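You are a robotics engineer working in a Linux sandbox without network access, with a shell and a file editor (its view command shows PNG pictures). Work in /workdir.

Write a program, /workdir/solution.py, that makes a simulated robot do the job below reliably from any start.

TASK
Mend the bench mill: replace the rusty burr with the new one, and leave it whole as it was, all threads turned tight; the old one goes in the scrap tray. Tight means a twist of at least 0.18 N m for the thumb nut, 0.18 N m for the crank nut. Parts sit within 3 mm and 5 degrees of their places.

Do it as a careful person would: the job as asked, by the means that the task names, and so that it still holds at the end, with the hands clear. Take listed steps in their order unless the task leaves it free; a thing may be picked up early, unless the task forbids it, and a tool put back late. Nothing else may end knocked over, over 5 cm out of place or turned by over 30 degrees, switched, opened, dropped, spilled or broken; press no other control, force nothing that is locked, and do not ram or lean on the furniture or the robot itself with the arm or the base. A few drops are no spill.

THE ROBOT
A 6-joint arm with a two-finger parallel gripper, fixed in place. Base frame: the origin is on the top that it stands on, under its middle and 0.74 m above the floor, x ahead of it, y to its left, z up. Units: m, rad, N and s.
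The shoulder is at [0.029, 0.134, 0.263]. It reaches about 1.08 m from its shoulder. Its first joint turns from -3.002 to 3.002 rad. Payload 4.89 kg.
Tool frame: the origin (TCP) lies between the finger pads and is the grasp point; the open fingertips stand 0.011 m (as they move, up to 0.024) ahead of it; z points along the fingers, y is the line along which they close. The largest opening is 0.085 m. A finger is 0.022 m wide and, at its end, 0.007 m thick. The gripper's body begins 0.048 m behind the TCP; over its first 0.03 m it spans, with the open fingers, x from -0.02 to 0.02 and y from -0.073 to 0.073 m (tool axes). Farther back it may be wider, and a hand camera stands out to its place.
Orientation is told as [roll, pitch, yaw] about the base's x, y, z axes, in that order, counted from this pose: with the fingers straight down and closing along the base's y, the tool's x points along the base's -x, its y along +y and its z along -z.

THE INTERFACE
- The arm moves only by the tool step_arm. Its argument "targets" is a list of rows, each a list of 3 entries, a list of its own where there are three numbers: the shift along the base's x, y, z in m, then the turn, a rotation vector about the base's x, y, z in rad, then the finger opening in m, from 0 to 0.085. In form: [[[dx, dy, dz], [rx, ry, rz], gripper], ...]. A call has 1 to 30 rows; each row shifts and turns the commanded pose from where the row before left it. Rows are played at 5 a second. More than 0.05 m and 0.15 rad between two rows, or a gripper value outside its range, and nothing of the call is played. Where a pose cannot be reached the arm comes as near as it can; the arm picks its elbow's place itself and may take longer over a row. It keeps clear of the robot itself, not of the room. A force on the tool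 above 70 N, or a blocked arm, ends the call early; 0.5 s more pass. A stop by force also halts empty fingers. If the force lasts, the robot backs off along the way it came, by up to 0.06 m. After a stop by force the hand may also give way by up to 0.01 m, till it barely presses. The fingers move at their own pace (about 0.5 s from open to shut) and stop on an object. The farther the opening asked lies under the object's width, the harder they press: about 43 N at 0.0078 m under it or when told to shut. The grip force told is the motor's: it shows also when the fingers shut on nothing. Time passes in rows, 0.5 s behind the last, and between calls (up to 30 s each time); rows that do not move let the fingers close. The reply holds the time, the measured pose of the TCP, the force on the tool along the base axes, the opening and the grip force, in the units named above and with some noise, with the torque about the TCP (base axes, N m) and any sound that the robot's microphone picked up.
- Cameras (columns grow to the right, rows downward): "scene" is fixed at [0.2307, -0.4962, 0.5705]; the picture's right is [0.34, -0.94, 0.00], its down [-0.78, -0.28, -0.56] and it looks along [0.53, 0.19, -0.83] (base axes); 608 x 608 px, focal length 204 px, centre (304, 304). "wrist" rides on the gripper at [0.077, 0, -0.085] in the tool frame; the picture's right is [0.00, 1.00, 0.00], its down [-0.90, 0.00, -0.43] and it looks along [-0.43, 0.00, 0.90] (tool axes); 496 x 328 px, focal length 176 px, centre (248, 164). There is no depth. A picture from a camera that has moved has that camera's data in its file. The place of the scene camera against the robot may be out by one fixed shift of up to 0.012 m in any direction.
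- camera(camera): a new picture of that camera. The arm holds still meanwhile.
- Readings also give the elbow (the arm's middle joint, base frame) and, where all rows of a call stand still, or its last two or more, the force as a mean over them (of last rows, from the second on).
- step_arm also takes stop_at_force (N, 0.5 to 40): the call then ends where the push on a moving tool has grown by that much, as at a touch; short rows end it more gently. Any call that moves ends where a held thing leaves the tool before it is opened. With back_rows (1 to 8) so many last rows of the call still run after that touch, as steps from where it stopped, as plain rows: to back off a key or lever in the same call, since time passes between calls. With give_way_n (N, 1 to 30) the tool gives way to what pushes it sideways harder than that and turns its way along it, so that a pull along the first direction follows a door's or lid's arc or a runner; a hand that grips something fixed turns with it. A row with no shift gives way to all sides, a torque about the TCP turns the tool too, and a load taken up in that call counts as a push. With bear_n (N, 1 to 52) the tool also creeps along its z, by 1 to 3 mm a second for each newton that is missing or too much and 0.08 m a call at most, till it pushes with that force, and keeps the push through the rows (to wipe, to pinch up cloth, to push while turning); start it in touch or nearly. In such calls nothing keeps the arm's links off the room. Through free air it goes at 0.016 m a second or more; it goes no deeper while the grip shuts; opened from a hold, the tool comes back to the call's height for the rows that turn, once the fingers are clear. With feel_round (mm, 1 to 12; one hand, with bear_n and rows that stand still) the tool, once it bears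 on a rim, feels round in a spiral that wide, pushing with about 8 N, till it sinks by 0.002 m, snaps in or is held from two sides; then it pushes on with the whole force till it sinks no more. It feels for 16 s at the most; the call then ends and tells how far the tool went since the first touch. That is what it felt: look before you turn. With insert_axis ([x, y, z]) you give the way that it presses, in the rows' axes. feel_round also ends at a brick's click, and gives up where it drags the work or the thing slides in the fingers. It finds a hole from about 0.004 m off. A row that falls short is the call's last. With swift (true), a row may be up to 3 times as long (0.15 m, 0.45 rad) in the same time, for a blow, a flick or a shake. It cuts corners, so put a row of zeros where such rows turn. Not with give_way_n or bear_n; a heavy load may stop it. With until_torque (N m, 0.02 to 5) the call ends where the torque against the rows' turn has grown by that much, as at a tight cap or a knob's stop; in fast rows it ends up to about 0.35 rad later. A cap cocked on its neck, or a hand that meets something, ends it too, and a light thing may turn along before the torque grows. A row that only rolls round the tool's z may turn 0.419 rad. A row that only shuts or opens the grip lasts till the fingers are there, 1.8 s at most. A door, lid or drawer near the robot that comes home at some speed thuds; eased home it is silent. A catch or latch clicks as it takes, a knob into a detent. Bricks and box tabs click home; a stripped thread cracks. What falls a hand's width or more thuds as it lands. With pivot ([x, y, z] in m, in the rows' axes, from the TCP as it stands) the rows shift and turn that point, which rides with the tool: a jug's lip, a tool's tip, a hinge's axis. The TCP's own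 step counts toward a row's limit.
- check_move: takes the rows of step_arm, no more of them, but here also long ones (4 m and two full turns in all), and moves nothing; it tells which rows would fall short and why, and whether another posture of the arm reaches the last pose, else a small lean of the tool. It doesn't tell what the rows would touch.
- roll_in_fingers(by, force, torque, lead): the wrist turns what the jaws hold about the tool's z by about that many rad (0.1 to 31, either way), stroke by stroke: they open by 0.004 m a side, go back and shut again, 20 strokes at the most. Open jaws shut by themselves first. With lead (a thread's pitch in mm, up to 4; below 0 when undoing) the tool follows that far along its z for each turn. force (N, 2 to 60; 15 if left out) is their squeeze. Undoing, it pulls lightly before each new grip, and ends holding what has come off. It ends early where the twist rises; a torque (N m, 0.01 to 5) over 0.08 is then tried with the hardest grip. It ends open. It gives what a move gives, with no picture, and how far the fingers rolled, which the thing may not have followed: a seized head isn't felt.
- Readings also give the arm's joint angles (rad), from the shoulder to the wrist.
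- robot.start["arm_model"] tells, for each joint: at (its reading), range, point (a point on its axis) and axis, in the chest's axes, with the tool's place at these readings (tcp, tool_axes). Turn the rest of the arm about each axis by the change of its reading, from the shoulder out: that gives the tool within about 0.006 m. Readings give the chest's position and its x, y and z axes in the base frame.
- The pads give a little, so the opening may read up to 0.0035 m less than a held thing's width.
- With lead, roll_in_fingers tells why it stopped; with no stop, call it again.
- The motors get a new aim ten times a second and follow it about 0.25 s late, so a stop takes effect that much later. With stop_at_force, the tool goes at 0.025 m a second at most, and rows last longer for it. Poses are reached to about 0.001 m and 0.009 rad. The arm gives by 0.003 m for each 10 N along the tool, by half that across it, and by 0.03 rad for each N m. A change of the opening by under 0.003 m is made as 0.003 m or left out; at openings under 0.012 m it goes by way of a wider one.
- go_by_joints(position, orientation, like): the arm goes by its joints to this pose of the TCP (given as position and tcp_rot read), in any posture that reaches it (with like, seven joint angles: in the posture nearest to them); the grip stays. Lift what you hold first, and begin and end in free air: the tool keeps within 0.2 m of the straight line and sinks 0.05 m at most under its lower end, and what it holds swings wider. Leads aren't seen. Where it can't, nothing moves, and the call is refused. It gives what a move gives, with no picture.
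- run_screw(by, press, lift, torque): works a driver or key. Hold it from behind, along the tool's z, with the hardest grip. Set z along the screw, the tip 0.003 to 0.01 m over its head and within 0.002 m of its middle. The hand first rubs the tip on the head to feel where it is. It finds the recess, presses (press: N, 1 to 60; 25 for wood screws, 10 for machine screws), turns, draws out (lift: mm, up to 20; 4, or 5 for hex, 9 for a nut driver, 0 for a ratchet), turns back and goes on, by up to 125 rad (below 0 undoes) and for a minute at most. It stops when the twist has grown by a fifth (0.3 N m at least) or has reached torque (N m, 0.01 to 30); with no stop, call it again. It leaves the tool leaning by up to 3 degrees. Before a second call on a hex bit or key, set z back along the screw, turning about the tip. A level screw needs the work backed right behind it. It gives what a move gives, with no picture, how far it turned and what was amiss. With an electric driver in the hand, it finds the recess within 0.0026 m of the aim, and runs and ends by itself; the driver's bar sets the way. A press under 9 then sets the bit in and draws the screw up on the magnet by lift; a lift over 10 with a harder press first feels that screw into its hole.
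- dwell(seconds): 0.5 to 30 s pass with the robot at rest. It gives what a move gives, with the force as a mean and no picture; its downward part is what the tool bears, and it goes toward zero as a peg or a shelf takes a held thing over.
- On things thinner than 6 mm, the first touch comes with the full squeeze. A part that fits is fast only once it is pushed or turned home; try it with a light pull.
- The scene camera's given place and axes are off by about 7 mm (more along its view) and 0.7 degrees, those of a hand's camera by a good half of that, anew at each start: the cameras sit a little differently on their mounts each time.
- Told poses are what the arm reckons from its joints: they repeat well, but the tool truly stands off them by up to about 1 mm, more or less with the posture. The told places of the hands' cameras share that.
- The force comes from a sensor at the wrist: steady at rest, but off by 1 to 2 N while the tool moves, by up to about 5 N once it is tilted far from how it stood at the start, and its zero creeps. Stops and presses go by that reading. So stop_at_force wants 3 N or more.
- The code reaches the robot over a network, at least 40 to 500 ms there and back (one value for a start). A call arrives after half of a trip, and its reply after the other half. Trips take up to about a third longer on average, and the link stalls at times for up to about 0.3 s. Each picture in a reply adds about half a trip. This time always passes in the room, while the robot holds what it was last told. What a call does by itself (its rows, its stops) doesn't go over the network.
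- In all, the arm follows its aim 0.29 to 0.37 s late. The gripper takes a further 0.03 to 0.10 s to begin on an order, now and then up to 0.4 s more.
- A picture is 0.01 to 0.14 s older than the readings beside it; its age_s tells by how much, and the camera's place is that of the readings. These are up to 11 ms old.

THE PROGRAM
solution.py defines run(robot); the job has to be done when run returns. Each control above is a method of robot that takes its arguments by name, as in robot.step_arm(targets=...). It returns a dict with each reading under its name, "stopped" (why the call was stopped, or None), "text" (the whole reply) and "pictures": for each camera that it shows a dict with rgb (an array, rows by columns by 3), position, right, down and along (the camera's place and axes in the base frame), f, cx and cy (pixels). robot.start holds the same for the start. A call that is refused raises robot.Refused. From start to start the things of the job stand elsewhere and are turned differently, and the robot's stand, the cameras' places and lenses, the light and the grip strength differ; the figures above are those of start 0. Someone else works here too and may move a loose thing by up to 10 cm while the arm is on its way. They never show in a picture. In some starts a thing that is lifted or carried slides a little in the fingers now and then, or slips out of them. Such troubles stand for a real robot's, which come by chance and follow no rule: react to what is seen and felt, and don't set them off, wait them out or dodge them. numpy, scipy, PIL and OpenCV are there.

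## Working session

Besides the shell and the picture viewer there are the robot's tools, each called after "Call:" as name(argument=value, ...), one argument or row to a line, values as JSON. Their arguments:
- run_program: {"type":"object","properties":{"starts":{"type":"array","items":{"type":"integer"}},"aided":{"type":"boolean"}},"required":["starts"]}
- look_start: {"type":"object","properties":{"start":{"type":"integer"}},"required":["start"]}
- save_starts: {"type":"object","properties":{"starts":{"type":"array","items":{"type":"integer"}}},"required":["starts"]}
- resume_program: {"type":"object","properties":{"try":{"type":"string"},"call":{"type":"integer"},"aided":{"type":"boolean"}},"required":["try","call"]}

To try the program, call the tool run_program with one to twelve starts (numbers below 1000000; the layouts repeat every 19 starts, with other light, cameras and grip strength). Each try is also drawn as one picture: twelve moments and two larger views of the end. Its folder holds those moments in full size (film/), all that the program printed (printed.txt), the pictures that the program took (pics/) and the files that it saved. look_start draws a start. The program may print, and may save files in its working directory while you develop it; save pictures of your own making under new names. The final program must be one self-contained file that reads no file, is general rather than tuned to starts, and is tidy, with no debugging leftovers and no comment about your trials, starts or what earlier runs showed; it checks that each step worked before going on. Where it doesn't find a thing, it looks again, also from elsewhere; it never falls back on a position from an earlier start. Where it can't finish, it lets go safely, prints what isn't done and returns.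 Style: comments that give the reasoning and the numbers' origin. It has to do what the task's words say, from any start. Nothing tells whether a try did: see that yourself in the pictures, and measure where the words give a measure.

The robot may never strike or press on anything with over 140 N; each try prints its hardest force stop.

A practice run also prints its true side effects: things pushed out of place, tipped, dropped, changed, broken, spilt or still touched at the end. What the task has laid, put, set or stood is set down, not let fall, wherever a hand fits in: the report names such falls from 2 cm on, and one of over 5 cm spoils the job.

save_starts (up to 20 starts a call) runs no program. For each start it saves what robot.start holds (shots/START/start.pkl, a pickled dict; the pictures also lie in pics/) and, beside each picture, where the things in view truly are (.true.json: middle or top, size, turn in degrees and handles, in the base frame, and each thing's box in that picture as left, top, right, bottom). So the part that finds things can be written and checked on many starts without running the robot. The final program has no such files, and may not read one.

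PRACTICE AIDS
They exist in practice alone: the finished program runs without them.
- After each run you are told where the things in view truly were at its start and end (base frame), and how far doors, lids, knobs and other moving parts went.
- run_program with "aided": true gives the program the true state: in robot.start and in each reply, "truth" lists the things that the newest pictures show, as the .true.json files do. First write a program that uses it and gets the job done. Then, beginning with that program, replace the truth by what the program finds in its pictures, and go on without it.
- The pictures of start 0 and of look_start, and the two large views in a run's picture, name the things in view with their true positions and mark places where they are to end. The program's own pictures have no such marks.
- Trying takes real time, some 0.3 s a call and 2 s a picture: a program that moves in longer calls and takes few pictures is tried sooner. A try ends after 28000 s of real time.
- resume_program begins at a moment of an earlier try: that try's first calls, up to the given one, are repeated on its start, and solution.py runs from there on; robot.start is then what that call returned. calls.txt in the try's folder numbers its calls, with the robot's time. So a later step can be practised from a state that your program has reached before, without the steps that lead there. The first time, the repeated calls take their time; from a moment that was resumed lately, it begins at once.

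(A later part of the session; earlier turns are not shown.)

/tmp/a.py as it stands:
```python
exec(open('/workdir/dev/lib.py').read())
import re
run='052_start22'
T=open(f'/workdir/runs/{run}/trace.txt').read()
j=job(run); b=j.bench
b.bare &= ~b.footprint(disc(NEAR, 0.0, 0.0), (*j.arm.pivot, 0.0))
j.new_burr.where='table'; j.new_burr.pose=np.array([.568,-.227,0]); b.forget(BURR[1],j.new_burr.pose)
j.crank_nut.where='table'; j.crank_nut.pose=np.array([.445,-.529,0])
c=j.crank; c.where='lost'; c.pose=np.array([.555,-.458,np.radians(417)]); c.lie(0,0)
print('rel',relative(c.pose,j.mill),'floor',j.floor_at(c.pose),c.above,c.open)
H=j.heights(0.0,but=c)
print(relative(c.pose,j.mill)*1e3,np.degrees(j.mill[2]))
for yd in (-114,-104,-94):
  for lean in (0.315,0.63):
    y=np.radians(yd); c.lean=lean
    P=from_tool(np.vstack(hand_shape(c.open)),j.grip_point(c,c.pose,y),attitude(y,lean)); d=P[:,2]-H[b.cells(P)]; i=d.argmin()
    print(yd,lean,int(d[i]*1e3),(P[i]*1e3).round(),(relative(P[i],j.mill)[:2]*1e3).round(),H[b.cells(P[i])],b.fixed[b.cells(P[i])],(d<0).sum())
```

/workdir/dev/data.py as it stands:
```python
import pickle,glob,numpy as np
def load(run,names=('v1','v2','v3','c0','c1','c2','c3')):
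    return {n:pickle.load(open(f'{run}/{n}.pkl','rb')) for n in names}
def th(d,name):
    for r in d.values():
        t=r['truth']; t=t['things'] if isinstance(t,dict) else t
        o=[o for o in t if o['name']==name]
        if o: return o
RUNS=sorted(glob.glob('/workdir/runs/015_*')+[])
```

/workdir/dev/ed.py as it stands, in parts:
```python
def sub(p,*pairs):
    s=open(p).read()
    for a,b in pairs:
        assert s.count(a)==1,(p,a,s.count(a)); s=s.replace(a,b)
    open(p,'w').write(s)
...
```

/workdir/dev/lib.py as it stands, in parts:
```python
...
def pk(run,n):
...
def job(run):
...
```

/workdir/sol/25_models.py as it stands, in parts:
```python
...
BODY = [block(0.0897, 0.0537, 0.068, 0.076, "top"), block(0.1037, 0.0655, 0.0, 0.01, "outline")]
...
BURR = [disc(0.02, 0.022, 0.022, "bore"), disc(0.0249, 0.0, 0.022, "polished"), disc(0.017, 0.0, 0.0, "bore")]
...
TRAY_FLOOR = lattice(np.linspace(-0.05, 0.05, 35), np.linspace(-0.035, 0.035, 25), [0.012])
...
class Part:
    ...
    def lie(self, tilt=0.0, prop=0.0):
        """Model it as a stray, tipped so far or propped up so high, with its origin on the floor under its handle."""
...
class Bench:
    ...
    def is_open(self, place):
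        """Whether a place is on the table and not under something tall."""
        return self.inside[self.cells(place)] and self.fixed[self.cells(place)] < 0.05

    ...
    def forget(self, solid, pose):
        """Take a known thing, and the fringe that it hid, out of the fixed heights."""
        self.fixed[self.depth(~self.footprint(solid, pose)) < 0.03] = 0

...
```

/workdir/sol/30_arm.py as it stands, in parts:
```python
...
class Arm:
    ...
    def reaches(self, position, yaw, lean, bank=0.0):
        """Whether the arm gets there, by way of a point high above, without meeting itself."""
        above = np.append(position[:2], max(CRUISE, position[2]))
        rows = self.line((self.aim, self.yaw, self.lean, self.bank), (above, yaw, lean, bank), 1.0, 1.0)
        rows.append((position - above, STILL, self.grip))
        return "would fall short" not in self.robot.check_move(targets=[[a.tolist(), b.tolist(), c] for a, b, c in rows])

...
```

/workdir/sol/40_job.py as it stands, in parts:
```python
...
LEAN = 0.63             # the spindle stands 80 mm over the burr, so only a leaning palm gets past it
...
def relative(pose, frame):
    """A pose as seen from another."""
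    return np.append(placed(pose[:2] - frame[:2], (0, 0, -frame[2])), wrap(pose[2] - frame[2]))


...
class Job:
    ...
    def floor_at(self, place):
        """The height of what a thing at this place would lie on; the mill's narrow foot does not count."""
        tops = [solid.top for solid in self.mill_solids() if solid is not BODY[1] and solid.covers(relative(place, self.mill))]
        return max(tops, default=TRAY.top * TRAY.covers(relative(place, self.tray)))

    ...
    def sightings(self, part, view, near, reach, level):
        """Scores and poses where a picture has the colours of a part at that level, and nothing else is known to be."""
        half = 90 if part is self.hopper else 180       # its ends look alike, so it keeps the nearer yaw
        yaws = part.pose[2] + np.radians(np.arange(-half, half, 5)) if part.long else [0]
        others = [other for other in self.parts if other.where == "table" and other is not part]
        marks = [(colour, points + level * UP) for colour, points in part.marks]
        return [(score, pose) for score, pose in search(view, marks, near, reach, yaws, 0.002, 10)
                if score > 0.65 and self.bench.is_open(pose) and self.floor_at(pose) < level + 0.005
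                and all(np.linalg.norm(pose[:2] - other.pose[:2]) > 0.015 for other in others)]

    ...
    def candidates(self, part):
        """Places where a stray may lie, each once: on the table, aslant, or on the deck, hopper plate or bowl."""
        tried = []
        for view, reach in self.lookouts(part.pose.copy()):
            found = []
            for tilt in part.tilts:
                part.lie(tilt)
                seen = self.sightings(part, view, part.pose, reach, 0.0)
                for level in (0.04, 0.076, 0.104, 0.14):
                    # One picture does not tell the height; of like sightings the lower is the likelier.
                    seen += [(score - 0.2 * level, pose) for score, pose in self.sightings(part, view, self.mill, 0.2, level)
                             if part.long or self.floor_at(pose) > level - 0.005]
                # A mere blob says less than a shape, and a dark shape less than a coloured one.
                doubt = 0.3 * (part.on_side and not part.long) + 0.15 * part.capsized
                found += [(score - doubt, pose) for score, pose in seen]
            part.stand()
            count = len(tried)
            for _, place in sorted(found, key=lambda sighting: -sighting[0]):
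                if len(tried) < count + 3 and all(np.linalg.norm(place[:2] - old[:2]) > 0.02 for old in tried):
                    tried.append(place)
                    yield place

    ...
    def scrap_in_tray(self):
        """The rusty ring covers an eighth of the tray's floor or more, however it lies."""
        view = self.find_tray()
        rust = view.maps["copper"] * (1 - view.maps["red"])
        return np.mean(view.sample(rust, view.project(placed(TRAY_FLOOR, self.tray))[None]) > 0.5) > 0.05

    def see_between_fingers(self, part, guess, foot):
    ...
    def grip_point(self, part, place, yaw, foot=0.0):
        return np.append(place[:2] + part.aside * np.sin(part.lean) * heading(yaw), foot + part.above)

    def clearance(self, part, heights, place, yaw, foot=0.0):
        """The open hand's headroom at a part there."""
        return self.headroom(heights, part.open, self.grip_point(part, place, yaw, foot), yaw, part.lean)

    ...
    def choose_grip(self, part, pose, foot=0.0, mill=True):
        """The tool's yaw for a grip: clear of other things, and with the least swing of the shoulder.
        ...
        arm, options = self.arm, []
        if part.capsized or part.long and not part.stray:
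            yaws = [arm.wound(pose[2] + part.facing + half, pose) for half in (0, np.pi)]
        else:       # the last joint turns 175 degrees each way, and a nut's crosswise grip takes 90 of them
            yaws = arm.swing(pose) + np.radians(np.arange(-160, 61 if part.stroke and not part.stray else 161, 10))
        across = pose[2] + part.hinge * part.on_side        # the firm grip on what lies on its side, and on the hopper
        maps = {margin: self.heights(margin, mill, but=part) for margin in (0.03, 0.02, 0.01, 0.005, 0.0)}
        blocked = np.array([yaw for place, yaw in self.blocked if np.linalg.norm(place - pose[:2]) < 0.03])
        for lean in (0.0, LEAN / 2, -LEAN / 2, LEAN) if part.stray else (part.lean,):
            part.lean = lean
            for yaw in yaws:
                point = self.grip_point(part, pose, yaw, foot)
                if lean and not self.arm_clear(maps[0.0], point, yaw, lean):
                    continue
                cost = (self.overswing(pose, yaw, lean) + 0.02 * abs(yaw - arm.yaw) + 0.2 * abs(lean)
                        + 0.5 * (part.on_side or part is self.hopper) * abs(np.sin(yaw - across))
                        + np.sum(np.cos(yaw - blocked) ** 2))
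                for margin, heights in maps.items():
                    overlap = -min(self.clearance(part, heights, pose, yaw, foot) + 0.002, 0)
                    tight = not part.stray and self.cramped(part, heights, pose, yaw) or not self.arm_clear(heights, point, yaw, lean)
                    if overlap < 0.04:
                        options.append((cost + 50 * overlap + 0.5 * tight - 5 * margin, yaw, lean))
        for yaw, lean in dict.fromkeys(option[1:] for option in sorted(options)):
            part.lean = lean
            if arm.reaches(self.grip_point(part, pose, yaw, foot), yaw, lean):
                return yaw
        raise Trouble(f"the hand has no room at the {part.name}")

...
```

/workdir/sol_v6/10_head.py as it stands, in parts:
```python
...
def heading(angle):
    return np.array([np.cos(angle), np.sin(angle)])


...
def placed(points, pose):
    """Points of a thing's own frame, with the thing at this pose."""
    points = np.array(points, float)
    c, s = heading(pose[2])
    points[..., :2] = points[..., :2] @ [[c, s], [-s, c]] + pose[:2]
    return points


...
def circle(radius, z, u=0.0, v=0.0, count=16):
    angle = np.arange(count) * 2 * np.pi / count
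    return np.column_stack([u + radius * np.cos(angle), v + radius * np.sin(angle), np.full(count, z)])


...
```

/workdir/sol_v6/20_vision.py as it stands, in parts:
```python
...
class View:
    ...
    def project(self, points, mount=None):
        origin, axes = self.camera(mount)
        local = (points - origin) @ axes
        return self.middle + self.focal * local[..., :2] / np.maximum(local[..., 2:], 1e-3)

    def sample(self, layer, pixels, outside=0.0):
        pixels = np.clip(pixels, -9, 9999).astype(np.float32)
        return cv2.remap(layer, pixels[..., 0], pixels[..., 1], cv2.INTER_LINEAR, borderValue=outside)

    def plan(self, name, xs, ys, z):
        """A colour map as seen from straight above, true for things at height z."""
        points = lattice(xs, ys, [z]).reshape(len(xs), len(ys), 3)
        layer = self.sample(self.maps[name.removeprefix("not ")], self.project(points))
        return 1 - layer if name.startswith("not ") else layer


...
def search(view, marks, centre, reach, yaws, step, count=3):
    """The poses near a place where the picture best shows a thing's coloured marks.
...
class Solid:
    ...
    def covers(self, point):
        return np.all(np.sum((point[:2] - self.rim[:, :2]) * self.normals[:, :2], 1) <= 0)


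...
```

```bash
cd /workdir; cat > /tmp/e.py <<'E'
exec(open('/workdir/dev/ed.py').read())
sub('sol/40_job.py',
('''        return [(score, pose) for score, pose in search(view, marks, near, reach, yaws, 0.002, 10)
                if score > 0.65 and self.bench.is_open(pose) and self.floor_at(pose) < level + 0.005
''','''        # The mill's shaded sides look like the dark nut, but its foot is too narrow a ledge for small parts.
        return [(score, pose) for score, pose in search(view, marks, near, reach, yaws, 0.002, 10)
                if score > 0.65 and self.bench.is_open(pose) and self.floor_at(pose) < level + 0.005
                and (part.long or level > 0.05 or not BODY[1].covers(relative(pose, self.mill)))
'''),
('''        for lean in (0.0, LEAN / 2, -LEAN / 2, LEAN) if part.stray else (part.lean,):
            part.lean = lean
''','''        # Close by a wall the hand may also stand farther off, and grip with the pads' corners.
        stances = [(lean, part.aside) for lean in (0.0, LEAN / 2, -LEAN / 2, LEAN)] + [(LEAN, part.aside + 0.008)]
        for stance in stances if part.stray else [(part.lean, part.aside)]:
            lean, part.aside = stance
            part.lean = lean
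'''),
('''0.02 * abs(yaw - arm.yaw) + 0.2 * abs(lean)
''','''0.02 * abs(yaw - arm.yaw) + 0.2 * abs(lean) + 40 * part.aside
'''),
('- 5 * margin, yaw, lean))','- 5 * margin, yaw, *stance))'),
('''        for yaw, lean in dict.fromkeys(option[1:] for option in sorted(options)):
            part.lean = lean
            if arm.reaches(self.grip_point(part, pose, yaw, foot), yaw, lean):
''','''        for yaw, part.lean, part.aside in dict.fromkeys(option[1:] for option in sorted(options)):
            if arm.reaches(self.grip_point(part, pose, yaw, foot), yaw, part.lean):
'''),
('''        for stance in stances if part.stray else [(part.lean, part.aside)]:
            lean, part.aside = stance
            part.lean = lean
''','''        for lean, aside in stances if part.stray else [(part.lean, part.aside)]:
            part.lean, part.aside = lean, aside
'''),
('+ 40 * part.aside','+ 40 * aside'),
('yaw, *stance))','yaw, lean, aside))'),
('''        for yaw, part.lean, part.aside in dict.fromkeys(option[1:] for option in sorted(options)):
            if arm.reaches(self.grip_point(part, pose, yaw, foot), yaw, part.lean):
''','''        for yaw, lean, aside in dict.fromkeys(option[1:] for option in sorted(options)):
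            part.lean, part.aside = lean, aside
            if arm.reaches(self.grip_point(part, pose, yaw, foot), yaw, lean):
'''))
E
python3 /tmp/e.py; sed -i '/^print(relative(c.pose,j.mill)\*1e3/,$d' /tmp/a.py; cat >> /tmp/a.py <<'E'
y=j.choose_grip(c,c.pose); print(np.degrees(y),c.lean,c.aside,j.clearance(c,H,c.pose,y))
for run,k,P in (('052_start1',1,[.513,-.225]),('052_start8',2,[.83,-.549]),('052_start22',1,[.408,-.152]),('052_start7',1,[.474,-.65])):
    j=job(run); j.new_burr.where='table'; j.new_burr.pose=np.array({'052_start1':[.271,-.344,0],'052_start8':[.228,-.217,0],'052_start22':[.568,-.227,0],'052_start7':[.178,-.312,0]}[run]); j.bench.forget(BURR[1],j.new_burr.pose)
    T=open(f'/workdir/runs/{run}/trace.txt').read().split('dropped')[k]
    ns=[int(x) for x in re.findall(r'#(\d+) PIC look_at',T)][:3]; V=[pk(run,n) for n in ns]
    n=j.crank_nut; n.where='lost'; n.pose=np.append(V[0].arm['position'][:2],0)
    o=n.pose[:2]-j.arm.pivot; n.pose[:2]-=0.09*heading(np.arctan2(o[1],o[0])+np.pi/2)
    j.lookouts=lambda place: iter([(v,0.16 if v.arm['position'][2]<.35 else .5) for v in V])
    print(run,P,[(tuple((c[:2]*1e3).round().astype(int).tolist())) for c in j.candidates(n)])
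E
python3 /tmp/a.py
```

```text
rel [ 0.03 -0.07  1.2 ] floor 0.0 0.034699999999999995 0.052
-94.23762274909437 0.63 0.026699999999999998 0.0007518531732712136
052_start1 [0.513, -0.225] [(534, -367), (442, -285), (544, -337), (510, -225), (616, -327), (616, -305), (514, -423), (972, -651), (418, -651)]
052_start8 [0.83, -0.549] [(468, -351), (550, -519), (444, -325), (406, -421), (368, -285), (410, -243), (364, -395), (354, -515), (498, -315)]
052_start22 [0.408, -0.152] [(472, -461), (493, -384), (477, -342), (420, -391), (587, -412), (595, -378), (598, -469), (466, -649), (604, -647)]
052_start7 [0.474, -0.65] [(403, -365), (483, -423), (525, -419), (377, -443), (475, -321), (481, -397), (475, -649), (371, -395), (297, -411)]
```

```bash
cd /workdir; cat > /tmp/b.py <<'E'
exec(open('/workdir/dev/lib.py').read())
import os
rows=[]
for f in sorted(glob.glob('/workdir/runs/0[3-5]*/trace.txt')):
    run=f.split('/')[-2]; T=open(f).read()
    parts=re.split(r'!! TROUBLE the (crank nut|thumb nut) (?:dropped|slipped)',T)
    if len(parts)<2 or 'PIC survey' not in T: continue
    try: j=job(run)
    except Exception as e: continue
    t0=j.views[0].truth+j.views[2].truth
    nb=[o for o in t0 if o['name']=='burr']
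    if not nb: continue
    j.new_burr.where='table'; j.new_burr.pose=np.array([*nb[0]['centre'][:2],0]); j.bench.forget(BURR[1],j.new_burr.pose)
    for name,S in list(zip(parts[1::2],parts[2::2]))[:4]:
        if name!='crank nut': continue
        S=S.split('@@ recovered')[0].split('@@ slip')[0]
        for n in [int(x) for x in re.findall(r'#(\d+) PIC look_at',S)][:3]:
            v=pk(run,n); tr=[o['centre'] for o in v.truth if o['name']==name and o['centre'][2]<.2]
            if not tr: continue
            p=j.crank_nut; p.pose=np.append(j.mill[:2],0); p.lie(0.0)
            seen=[(s,q,0.0) for s,q in j.sightings(p,v,j.mill,0.5,0.0)]
            for level in (0.04,0.076,0.104,0.14): seen+=[(s-0.2*level,q,level) for s,q in j.sightings(p,v,j.mill,0.2,level) if j.floor_at(q)>level-.005]
            ring=lambda q,l,r: v.sample(v.maps['table'],v.project(placed(circle(r,l),q))[None]).mean()
            def rank(key):
                L=sorted(seen,key=lambda x:-key(*x)); out=[]
                for s,q,l in L:
                    if all(np.linalg.norm(q[:2]-o)>.02 for o in out): out.append(q[:2])
                return next((i for i,o in enumerate(out) if np.linalg.norm(o-tr[0][:2])<.025),99)
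            rows.append((run,n,round(tr[0][2],2),rank(lambda s,q,l:s),rank(lambda s,q,l:s+.2*ring(q,l,.035)),rank(lambda s,q,l:s+.4*ring(q,l,.035))))
A=np.array([r[2:] for r in rows]); lo=A[:,0]<.05
print(len(A),lo.sum())
for k in (1,2,3): print(k,'low: first %d top3 %d none %d'%((A[lo,k]==0).sum(),(A[lo,k]<3).sum(),(A[lo,k]==99).sum()),'| high: first %d top3 %d none %d'%((A[~lo,k]==0).sum(),(A[~lo,k]<3).sum(),(A[~lo,k]==99).sum()))
print([(r[0],r[1]) for r in rows if r[3]==99 and r[2]<.05][:30])
E
timeout 550 python3 /tmp/b.py
```

```text
35 32
1 low: first 20 top3 22 none 7 | high: first 0 top3 0 none 3
2 low: first 24 top3 25 none 7 | high: first 0 top3 0 none 3
3 low: first 24 top3 25 none 7 | high: first 0 top3 0 none 3
[('035_start201', 164), ('035_start204', 64), ('035_start204', 90), ('035_start204', 116), ('052_start22', 108), ('052_start22', 134), ('052_start8', 143)]
```

```bash
cd /workdir; cat > /tmp/e.py <<'E'
exec(open('/workdir/dev/ed.py').read())
sub('sol/40_job.py',
('''                seen = self.sightings(part, view, part.pose, reach, 0.0)
''','''                # A small blob with bare table all round is the likeliest to be a part.
                ring = circle(part.length / 2 + 0.02, 0.0)
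                seen = [(score + 0.2 * (not part.long) * view.share(view.maps["table"], placed(ring, pose)), pose)
                        for score, pose in self.sightings(part, view, part.pose, reach, 0.0)]
'''),
('''        return np.mean(view.sample(rust, view.project(placed(TRAY_FLOOR, self.tray))[None]) > 0.5) > 0.05
''','''        return view.share(rust, placed(TRAY_FLOOR, self.tray)) > 0.05
'''))
sub('sol/20_vision.py',
('''    def plan(self, name''','''    def share(self, layer, points):
        """The share of these points that have a map's colour."""
        return np.mean(self.sample(layer, self.project(points)[None]) > 0.5)

    def plan(self, name'''))
E
python3 /tmp/e.py; dev/mkslip.sh 77 "(2,1,1,0,1,1,0)"
```

```text
1639 solution.py
```

Call:
run_program(
  starts=[8,1,22,25],
  aided=true,
)

```text
start 8: the program ran to its end; ended at 2288 s after 844 calls; force stops 0; side effects: burr nut1 was dropped, not set down; burr worn was dropped, not set down; burr hopper was dropped, not set down; burr crank was dropped, not set down; picture: runs/053_start8/film.png
truly, at the start (base frame, m): bench mill middle [0.426, -0.368, 0.089], turned 45.0 degrees; grinding cone middle [0.426, -0.367, 0.086], turned 45.0 degrees; burr middle [0.228, -0.217, 0.011], turned 166.0 degrees; copper hopper middle [0.426, -0.367, 0.123], turned 45.0 degrees; mill crank middle [0.396, -0.338, 0.172], turned 135.0 degrees; thumb nut middle [0.375, -0.419, 0.112], turned 45.0 degrees; thumb nut middle [0.477, -0.316, 0.112], turned 45.0 degrees; crank nut middle [0.426, -0.368, 0.174], turned 45.0 degrees; burr scrap top [0.652, -0.33, 0.004], turned 0.0 degrees; leaflet middle [0.444, 0.002, 0.133], turned 3.0 degrees
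truly, at the end (base frame, m): bench mill middle [0.428, -0.368, 0.089], turned 44.0 degrees; grinding cone middle [0.428, -0.368, 0.086], turned 44.0 degrees; burr middle [0.228, -0.217, 0.011], turned 166.0 degrees; copper hopper middle [0.247, -0.447, 0.025], turned -39.0 degrees; mill crank middle [0.823, -0.224, 0.019], turned 157.0 degrees; thumb nut middle [0.606, -0.467, 0.008], turned 30.0 degrees; thumb nut middle [0.646, -0.187, 0.008], turned 127.0 degrees; crank nut middle [0.546, -0.448, 0.008], turned 55.0 degrees; rusty burr middle [0.522, -0.227, 0.011], turned 67.0 degrees; burr scrap top [0.652, -0.33, 0.004], turned 0.0 degrees; scrap tray middle [0.652, -0.33, 0.013], turned 0.0 degrees; leaflet middle [0.49, -0.017, 0.133], turned 5.0 degrees; white grounds cup middle [0.537, -0.545, 0.019], turned -14.0 degrees
Trouble: the place for the hopper is not clear.
Trouble: the place for the hopper is not clear.
Trouble: the place for the hopper is not clear.

start 1: the program ran to its end; ended at 1607 s after 618 calls; force stops 1, the hardest at 70 N; side effects: burr tin was pushed out of place; burr worn was dropped, not set down; burr crank was dropped, not set down; burr hopper was dropped, not set down; burr nut1 was dropped, not set down; picture: runs/053_start1/film.png
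truly, at the start (base frame, m): bench mill middle [0.501, -0.326, 0.089], turned -10.0 degrees; grinding cone middle [0.501, -0.326, 0.086], turned -10.0 degrees; burr middle [0.271, -0.344, 0.011], turned 89.0 degrees; copper hopper middle [0.501, -0.326, 0.123], turned -10.0 degrees; mill crank middle [0.508, -0.284, 0.173], turned 80.0 degrees; thumb nut middle [0.43, -0.314, 0.112], turned -10.0 degrees; thumb nut middle [0.572, -0.338, 0.112], turned -10.0 degrees; crank nut middle [0.501, -0.326, 0.174], turned -10.0 degrees; rusty burr middle [0.501, -0.326, 0.087], turned -10.0 degrees; burr scrap top [0.702, -0.33, 0.004], turned 0.0 degrees; leaflet middle [0.64, -0.006, 0.133], turned -2.0 degrees; scrap tray middle [0.702, -0.33, 0.013], turned 0.0 degrees
truly, at the end (base frame, m): bench mill middle [0.501, -0.325, 0.089], turned -10.0 degrees; burr middle [0.271, -0.344, 0.011], turned 89.0 degrees; copper hopper middle [0.467, -0.55, 0.025], turned 26.0 degrees; thumb nut middle [0.4, -0.445, 0.008], turned 43.0 degrees; thumb nut middle [0.661, -0.205, 0.008], turned -82.0 degrees; rusty burr middle [0.34, -0.506, 0.011], turned -52.0 degrees; burr scrap top [0.703, -0.33, 0.004], turned 0.0 degrees; white grounds cup middle [0.637, -0.586, 0.019], turned -22.0 degrees; scrap tray middle [0.703, -0.33, 0.013], turned 0.0 degrees
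Trouble: the fingers met something on the way down to the crank.
Trouble: the crank slipped out of the fingers.
Trouble: the crank is not where the fingers shut.
Trouble: the fingers met something on the way down to the crank.

start 22: the program ran to its end; ended at 12345 s after 4586 calls; force stops 0; side effects: none; picture: runs/053_start22/film.png
truly, at the start (base frame, m): bench mill middle [0.543, -0.387, 0.089], turned -12.0 degrees; grinding cone middle [0.543, -0.387, 0.086], turned -12.0 degrees; burr middle [0.568, -0.227, 0.011], turned 78.0 degrees; copper hopper middle [0.543, -0.387, 0.123], turned -12.0 degrees; mill crank middle [0.552, -0.345, 0.173], turned 78.0 degrees; thumb nut middle [0.473, -0.372, 0.112], turned -12.0 degrees; thumb nut middle [0.614, -0.402, 0.112], turned -12.0 degrees; crank nut middle [0.543, -0.387, 0.174], turned -12.0 degrees; rusty burr middle [0.543, -0.387, 0.087], turned -12.0 degrees; burr scrap top [0.752, -0.33, 0.004], turned 0.0 degrees; leaflet middle [0.637, -0.046, 0.133], turned 11.0 degrees
truly, at the end (base frame, m): bench mill middle [0.543, -0.385, 0.089], turned -13.0 degrees; grinding cone middle [0.543, -0.385, 0.086], turned -13.0 degrees; burr middle [0.568, -0.227, 0.011], turned 78.0 degrees; copper hopper middle [0.281, -0.521, 0.025], turned -10.0 degrees; mill crank middle [0.481, -0.526, 0.019], turned 154.0 degrees; thumb nut middle [0.403, -0.266, 0.008], turned 48.0 degrees; thumb nut middle [0.898, -0.44, 0.008], turned 135.0 degrees; rusty burr middle [0.332, -0.311, 0.011], turned -113.0 degrees; burr scrap top [0.766, -0.302, 0.004], turned 6.0 degrees; white grounds cup middle [0.637, -0.545, 0.019], turned -14.0 degrees; leaflet middle [0.645, -0.055, 0.133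], turned 13.0 degrees; scrap tray middle [0.766, -0.302, 0.013], turned 6.0 degrees
Trouble: the hand met something on its way down.
Trouble: the thumb nut does not stay upright.
Trouble: the thumb nut does not stay upright.
Trouble: the thumb nut slipped out of the fingers.
Trouble: the thumb nut does not stay upright.

start 25: the program ran to its end; ended at 11520 s after 4417 calls; force stops 0; side effects: burr nut1 on the floor; burr worn was dropped, not set down; burr hopper was dropped, not set down; burr crank was dropped, not set down; burr nut1 was dropped, not set down; picture: runs/053_start25/film.png
truly, at the start (base frame, m): bench mill middle [0.498, -0.336, 0.089], turned -24.0 degrees; grinding cone middle [0.498, -0.336, 0.086], turned -24.0 degrees; burr middle [0.371, -0.507, 0.011], turned -25.0 degrees; copper hopper middle [0.498, -0.336, 0.123], turned -24.0 degrees; mill crank middle [0.515, -0.297, 0.172], turned 66.0 degrees; thumb nut middle [0.432, -0.307, 0.112], turned -24.0 degrees; thumb nut middle [0.564, -0.365, 0.112], turned -24.0 degrees; crank nut middle [0.498, -0.336, 0.174], turned -24.0 degrees; rusty burr middle [0.498, -0.336, 0.087], turned -24.0 degrees; burr scrap top [0.752, -0.33, 0.004], turned 0.0 degrees
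truly, at the end (base frame, m): bench mill middle [0.498, -0.336, 0.089], turned -24.0 degrees; grinding cone middle [0.498, -0.336, 0.086], turned -24.0 degrees; burr middle [0.37, -0.51, 0.011], turned -24.0 degrees; copper hopper middle [0.263, -0.45, 0.025], turned -23.0 degrees; thumb nut middle [0.318, -0.316, 0.008], turned 37.0 degrees; thumb nut middle [1.223, -1.399, -0.732], turned -145.0 degrees; crank nut middle [0.401, -0.117, 0.008], turned -127.0 degrees; rusty burr middle [0.514, -0.498, 0.011], turned -18.0 degrees; burr scrap top [0.753, -0.33, 0.004], turned 0.0 degrees; white grounds cup middle [0.637, -0.545, 0.019], turned -14.0 degrees; scrap tray middle [0.753, -0.33, 0.013], turned 0.0 degrees
Trouble: the thumb nut does not stay upright.
Trouble: the thumb nut does not stay upright.
Trouble: the thumb nut does not stay upright.
Trouble: the thumb nut does not stay upright.
```

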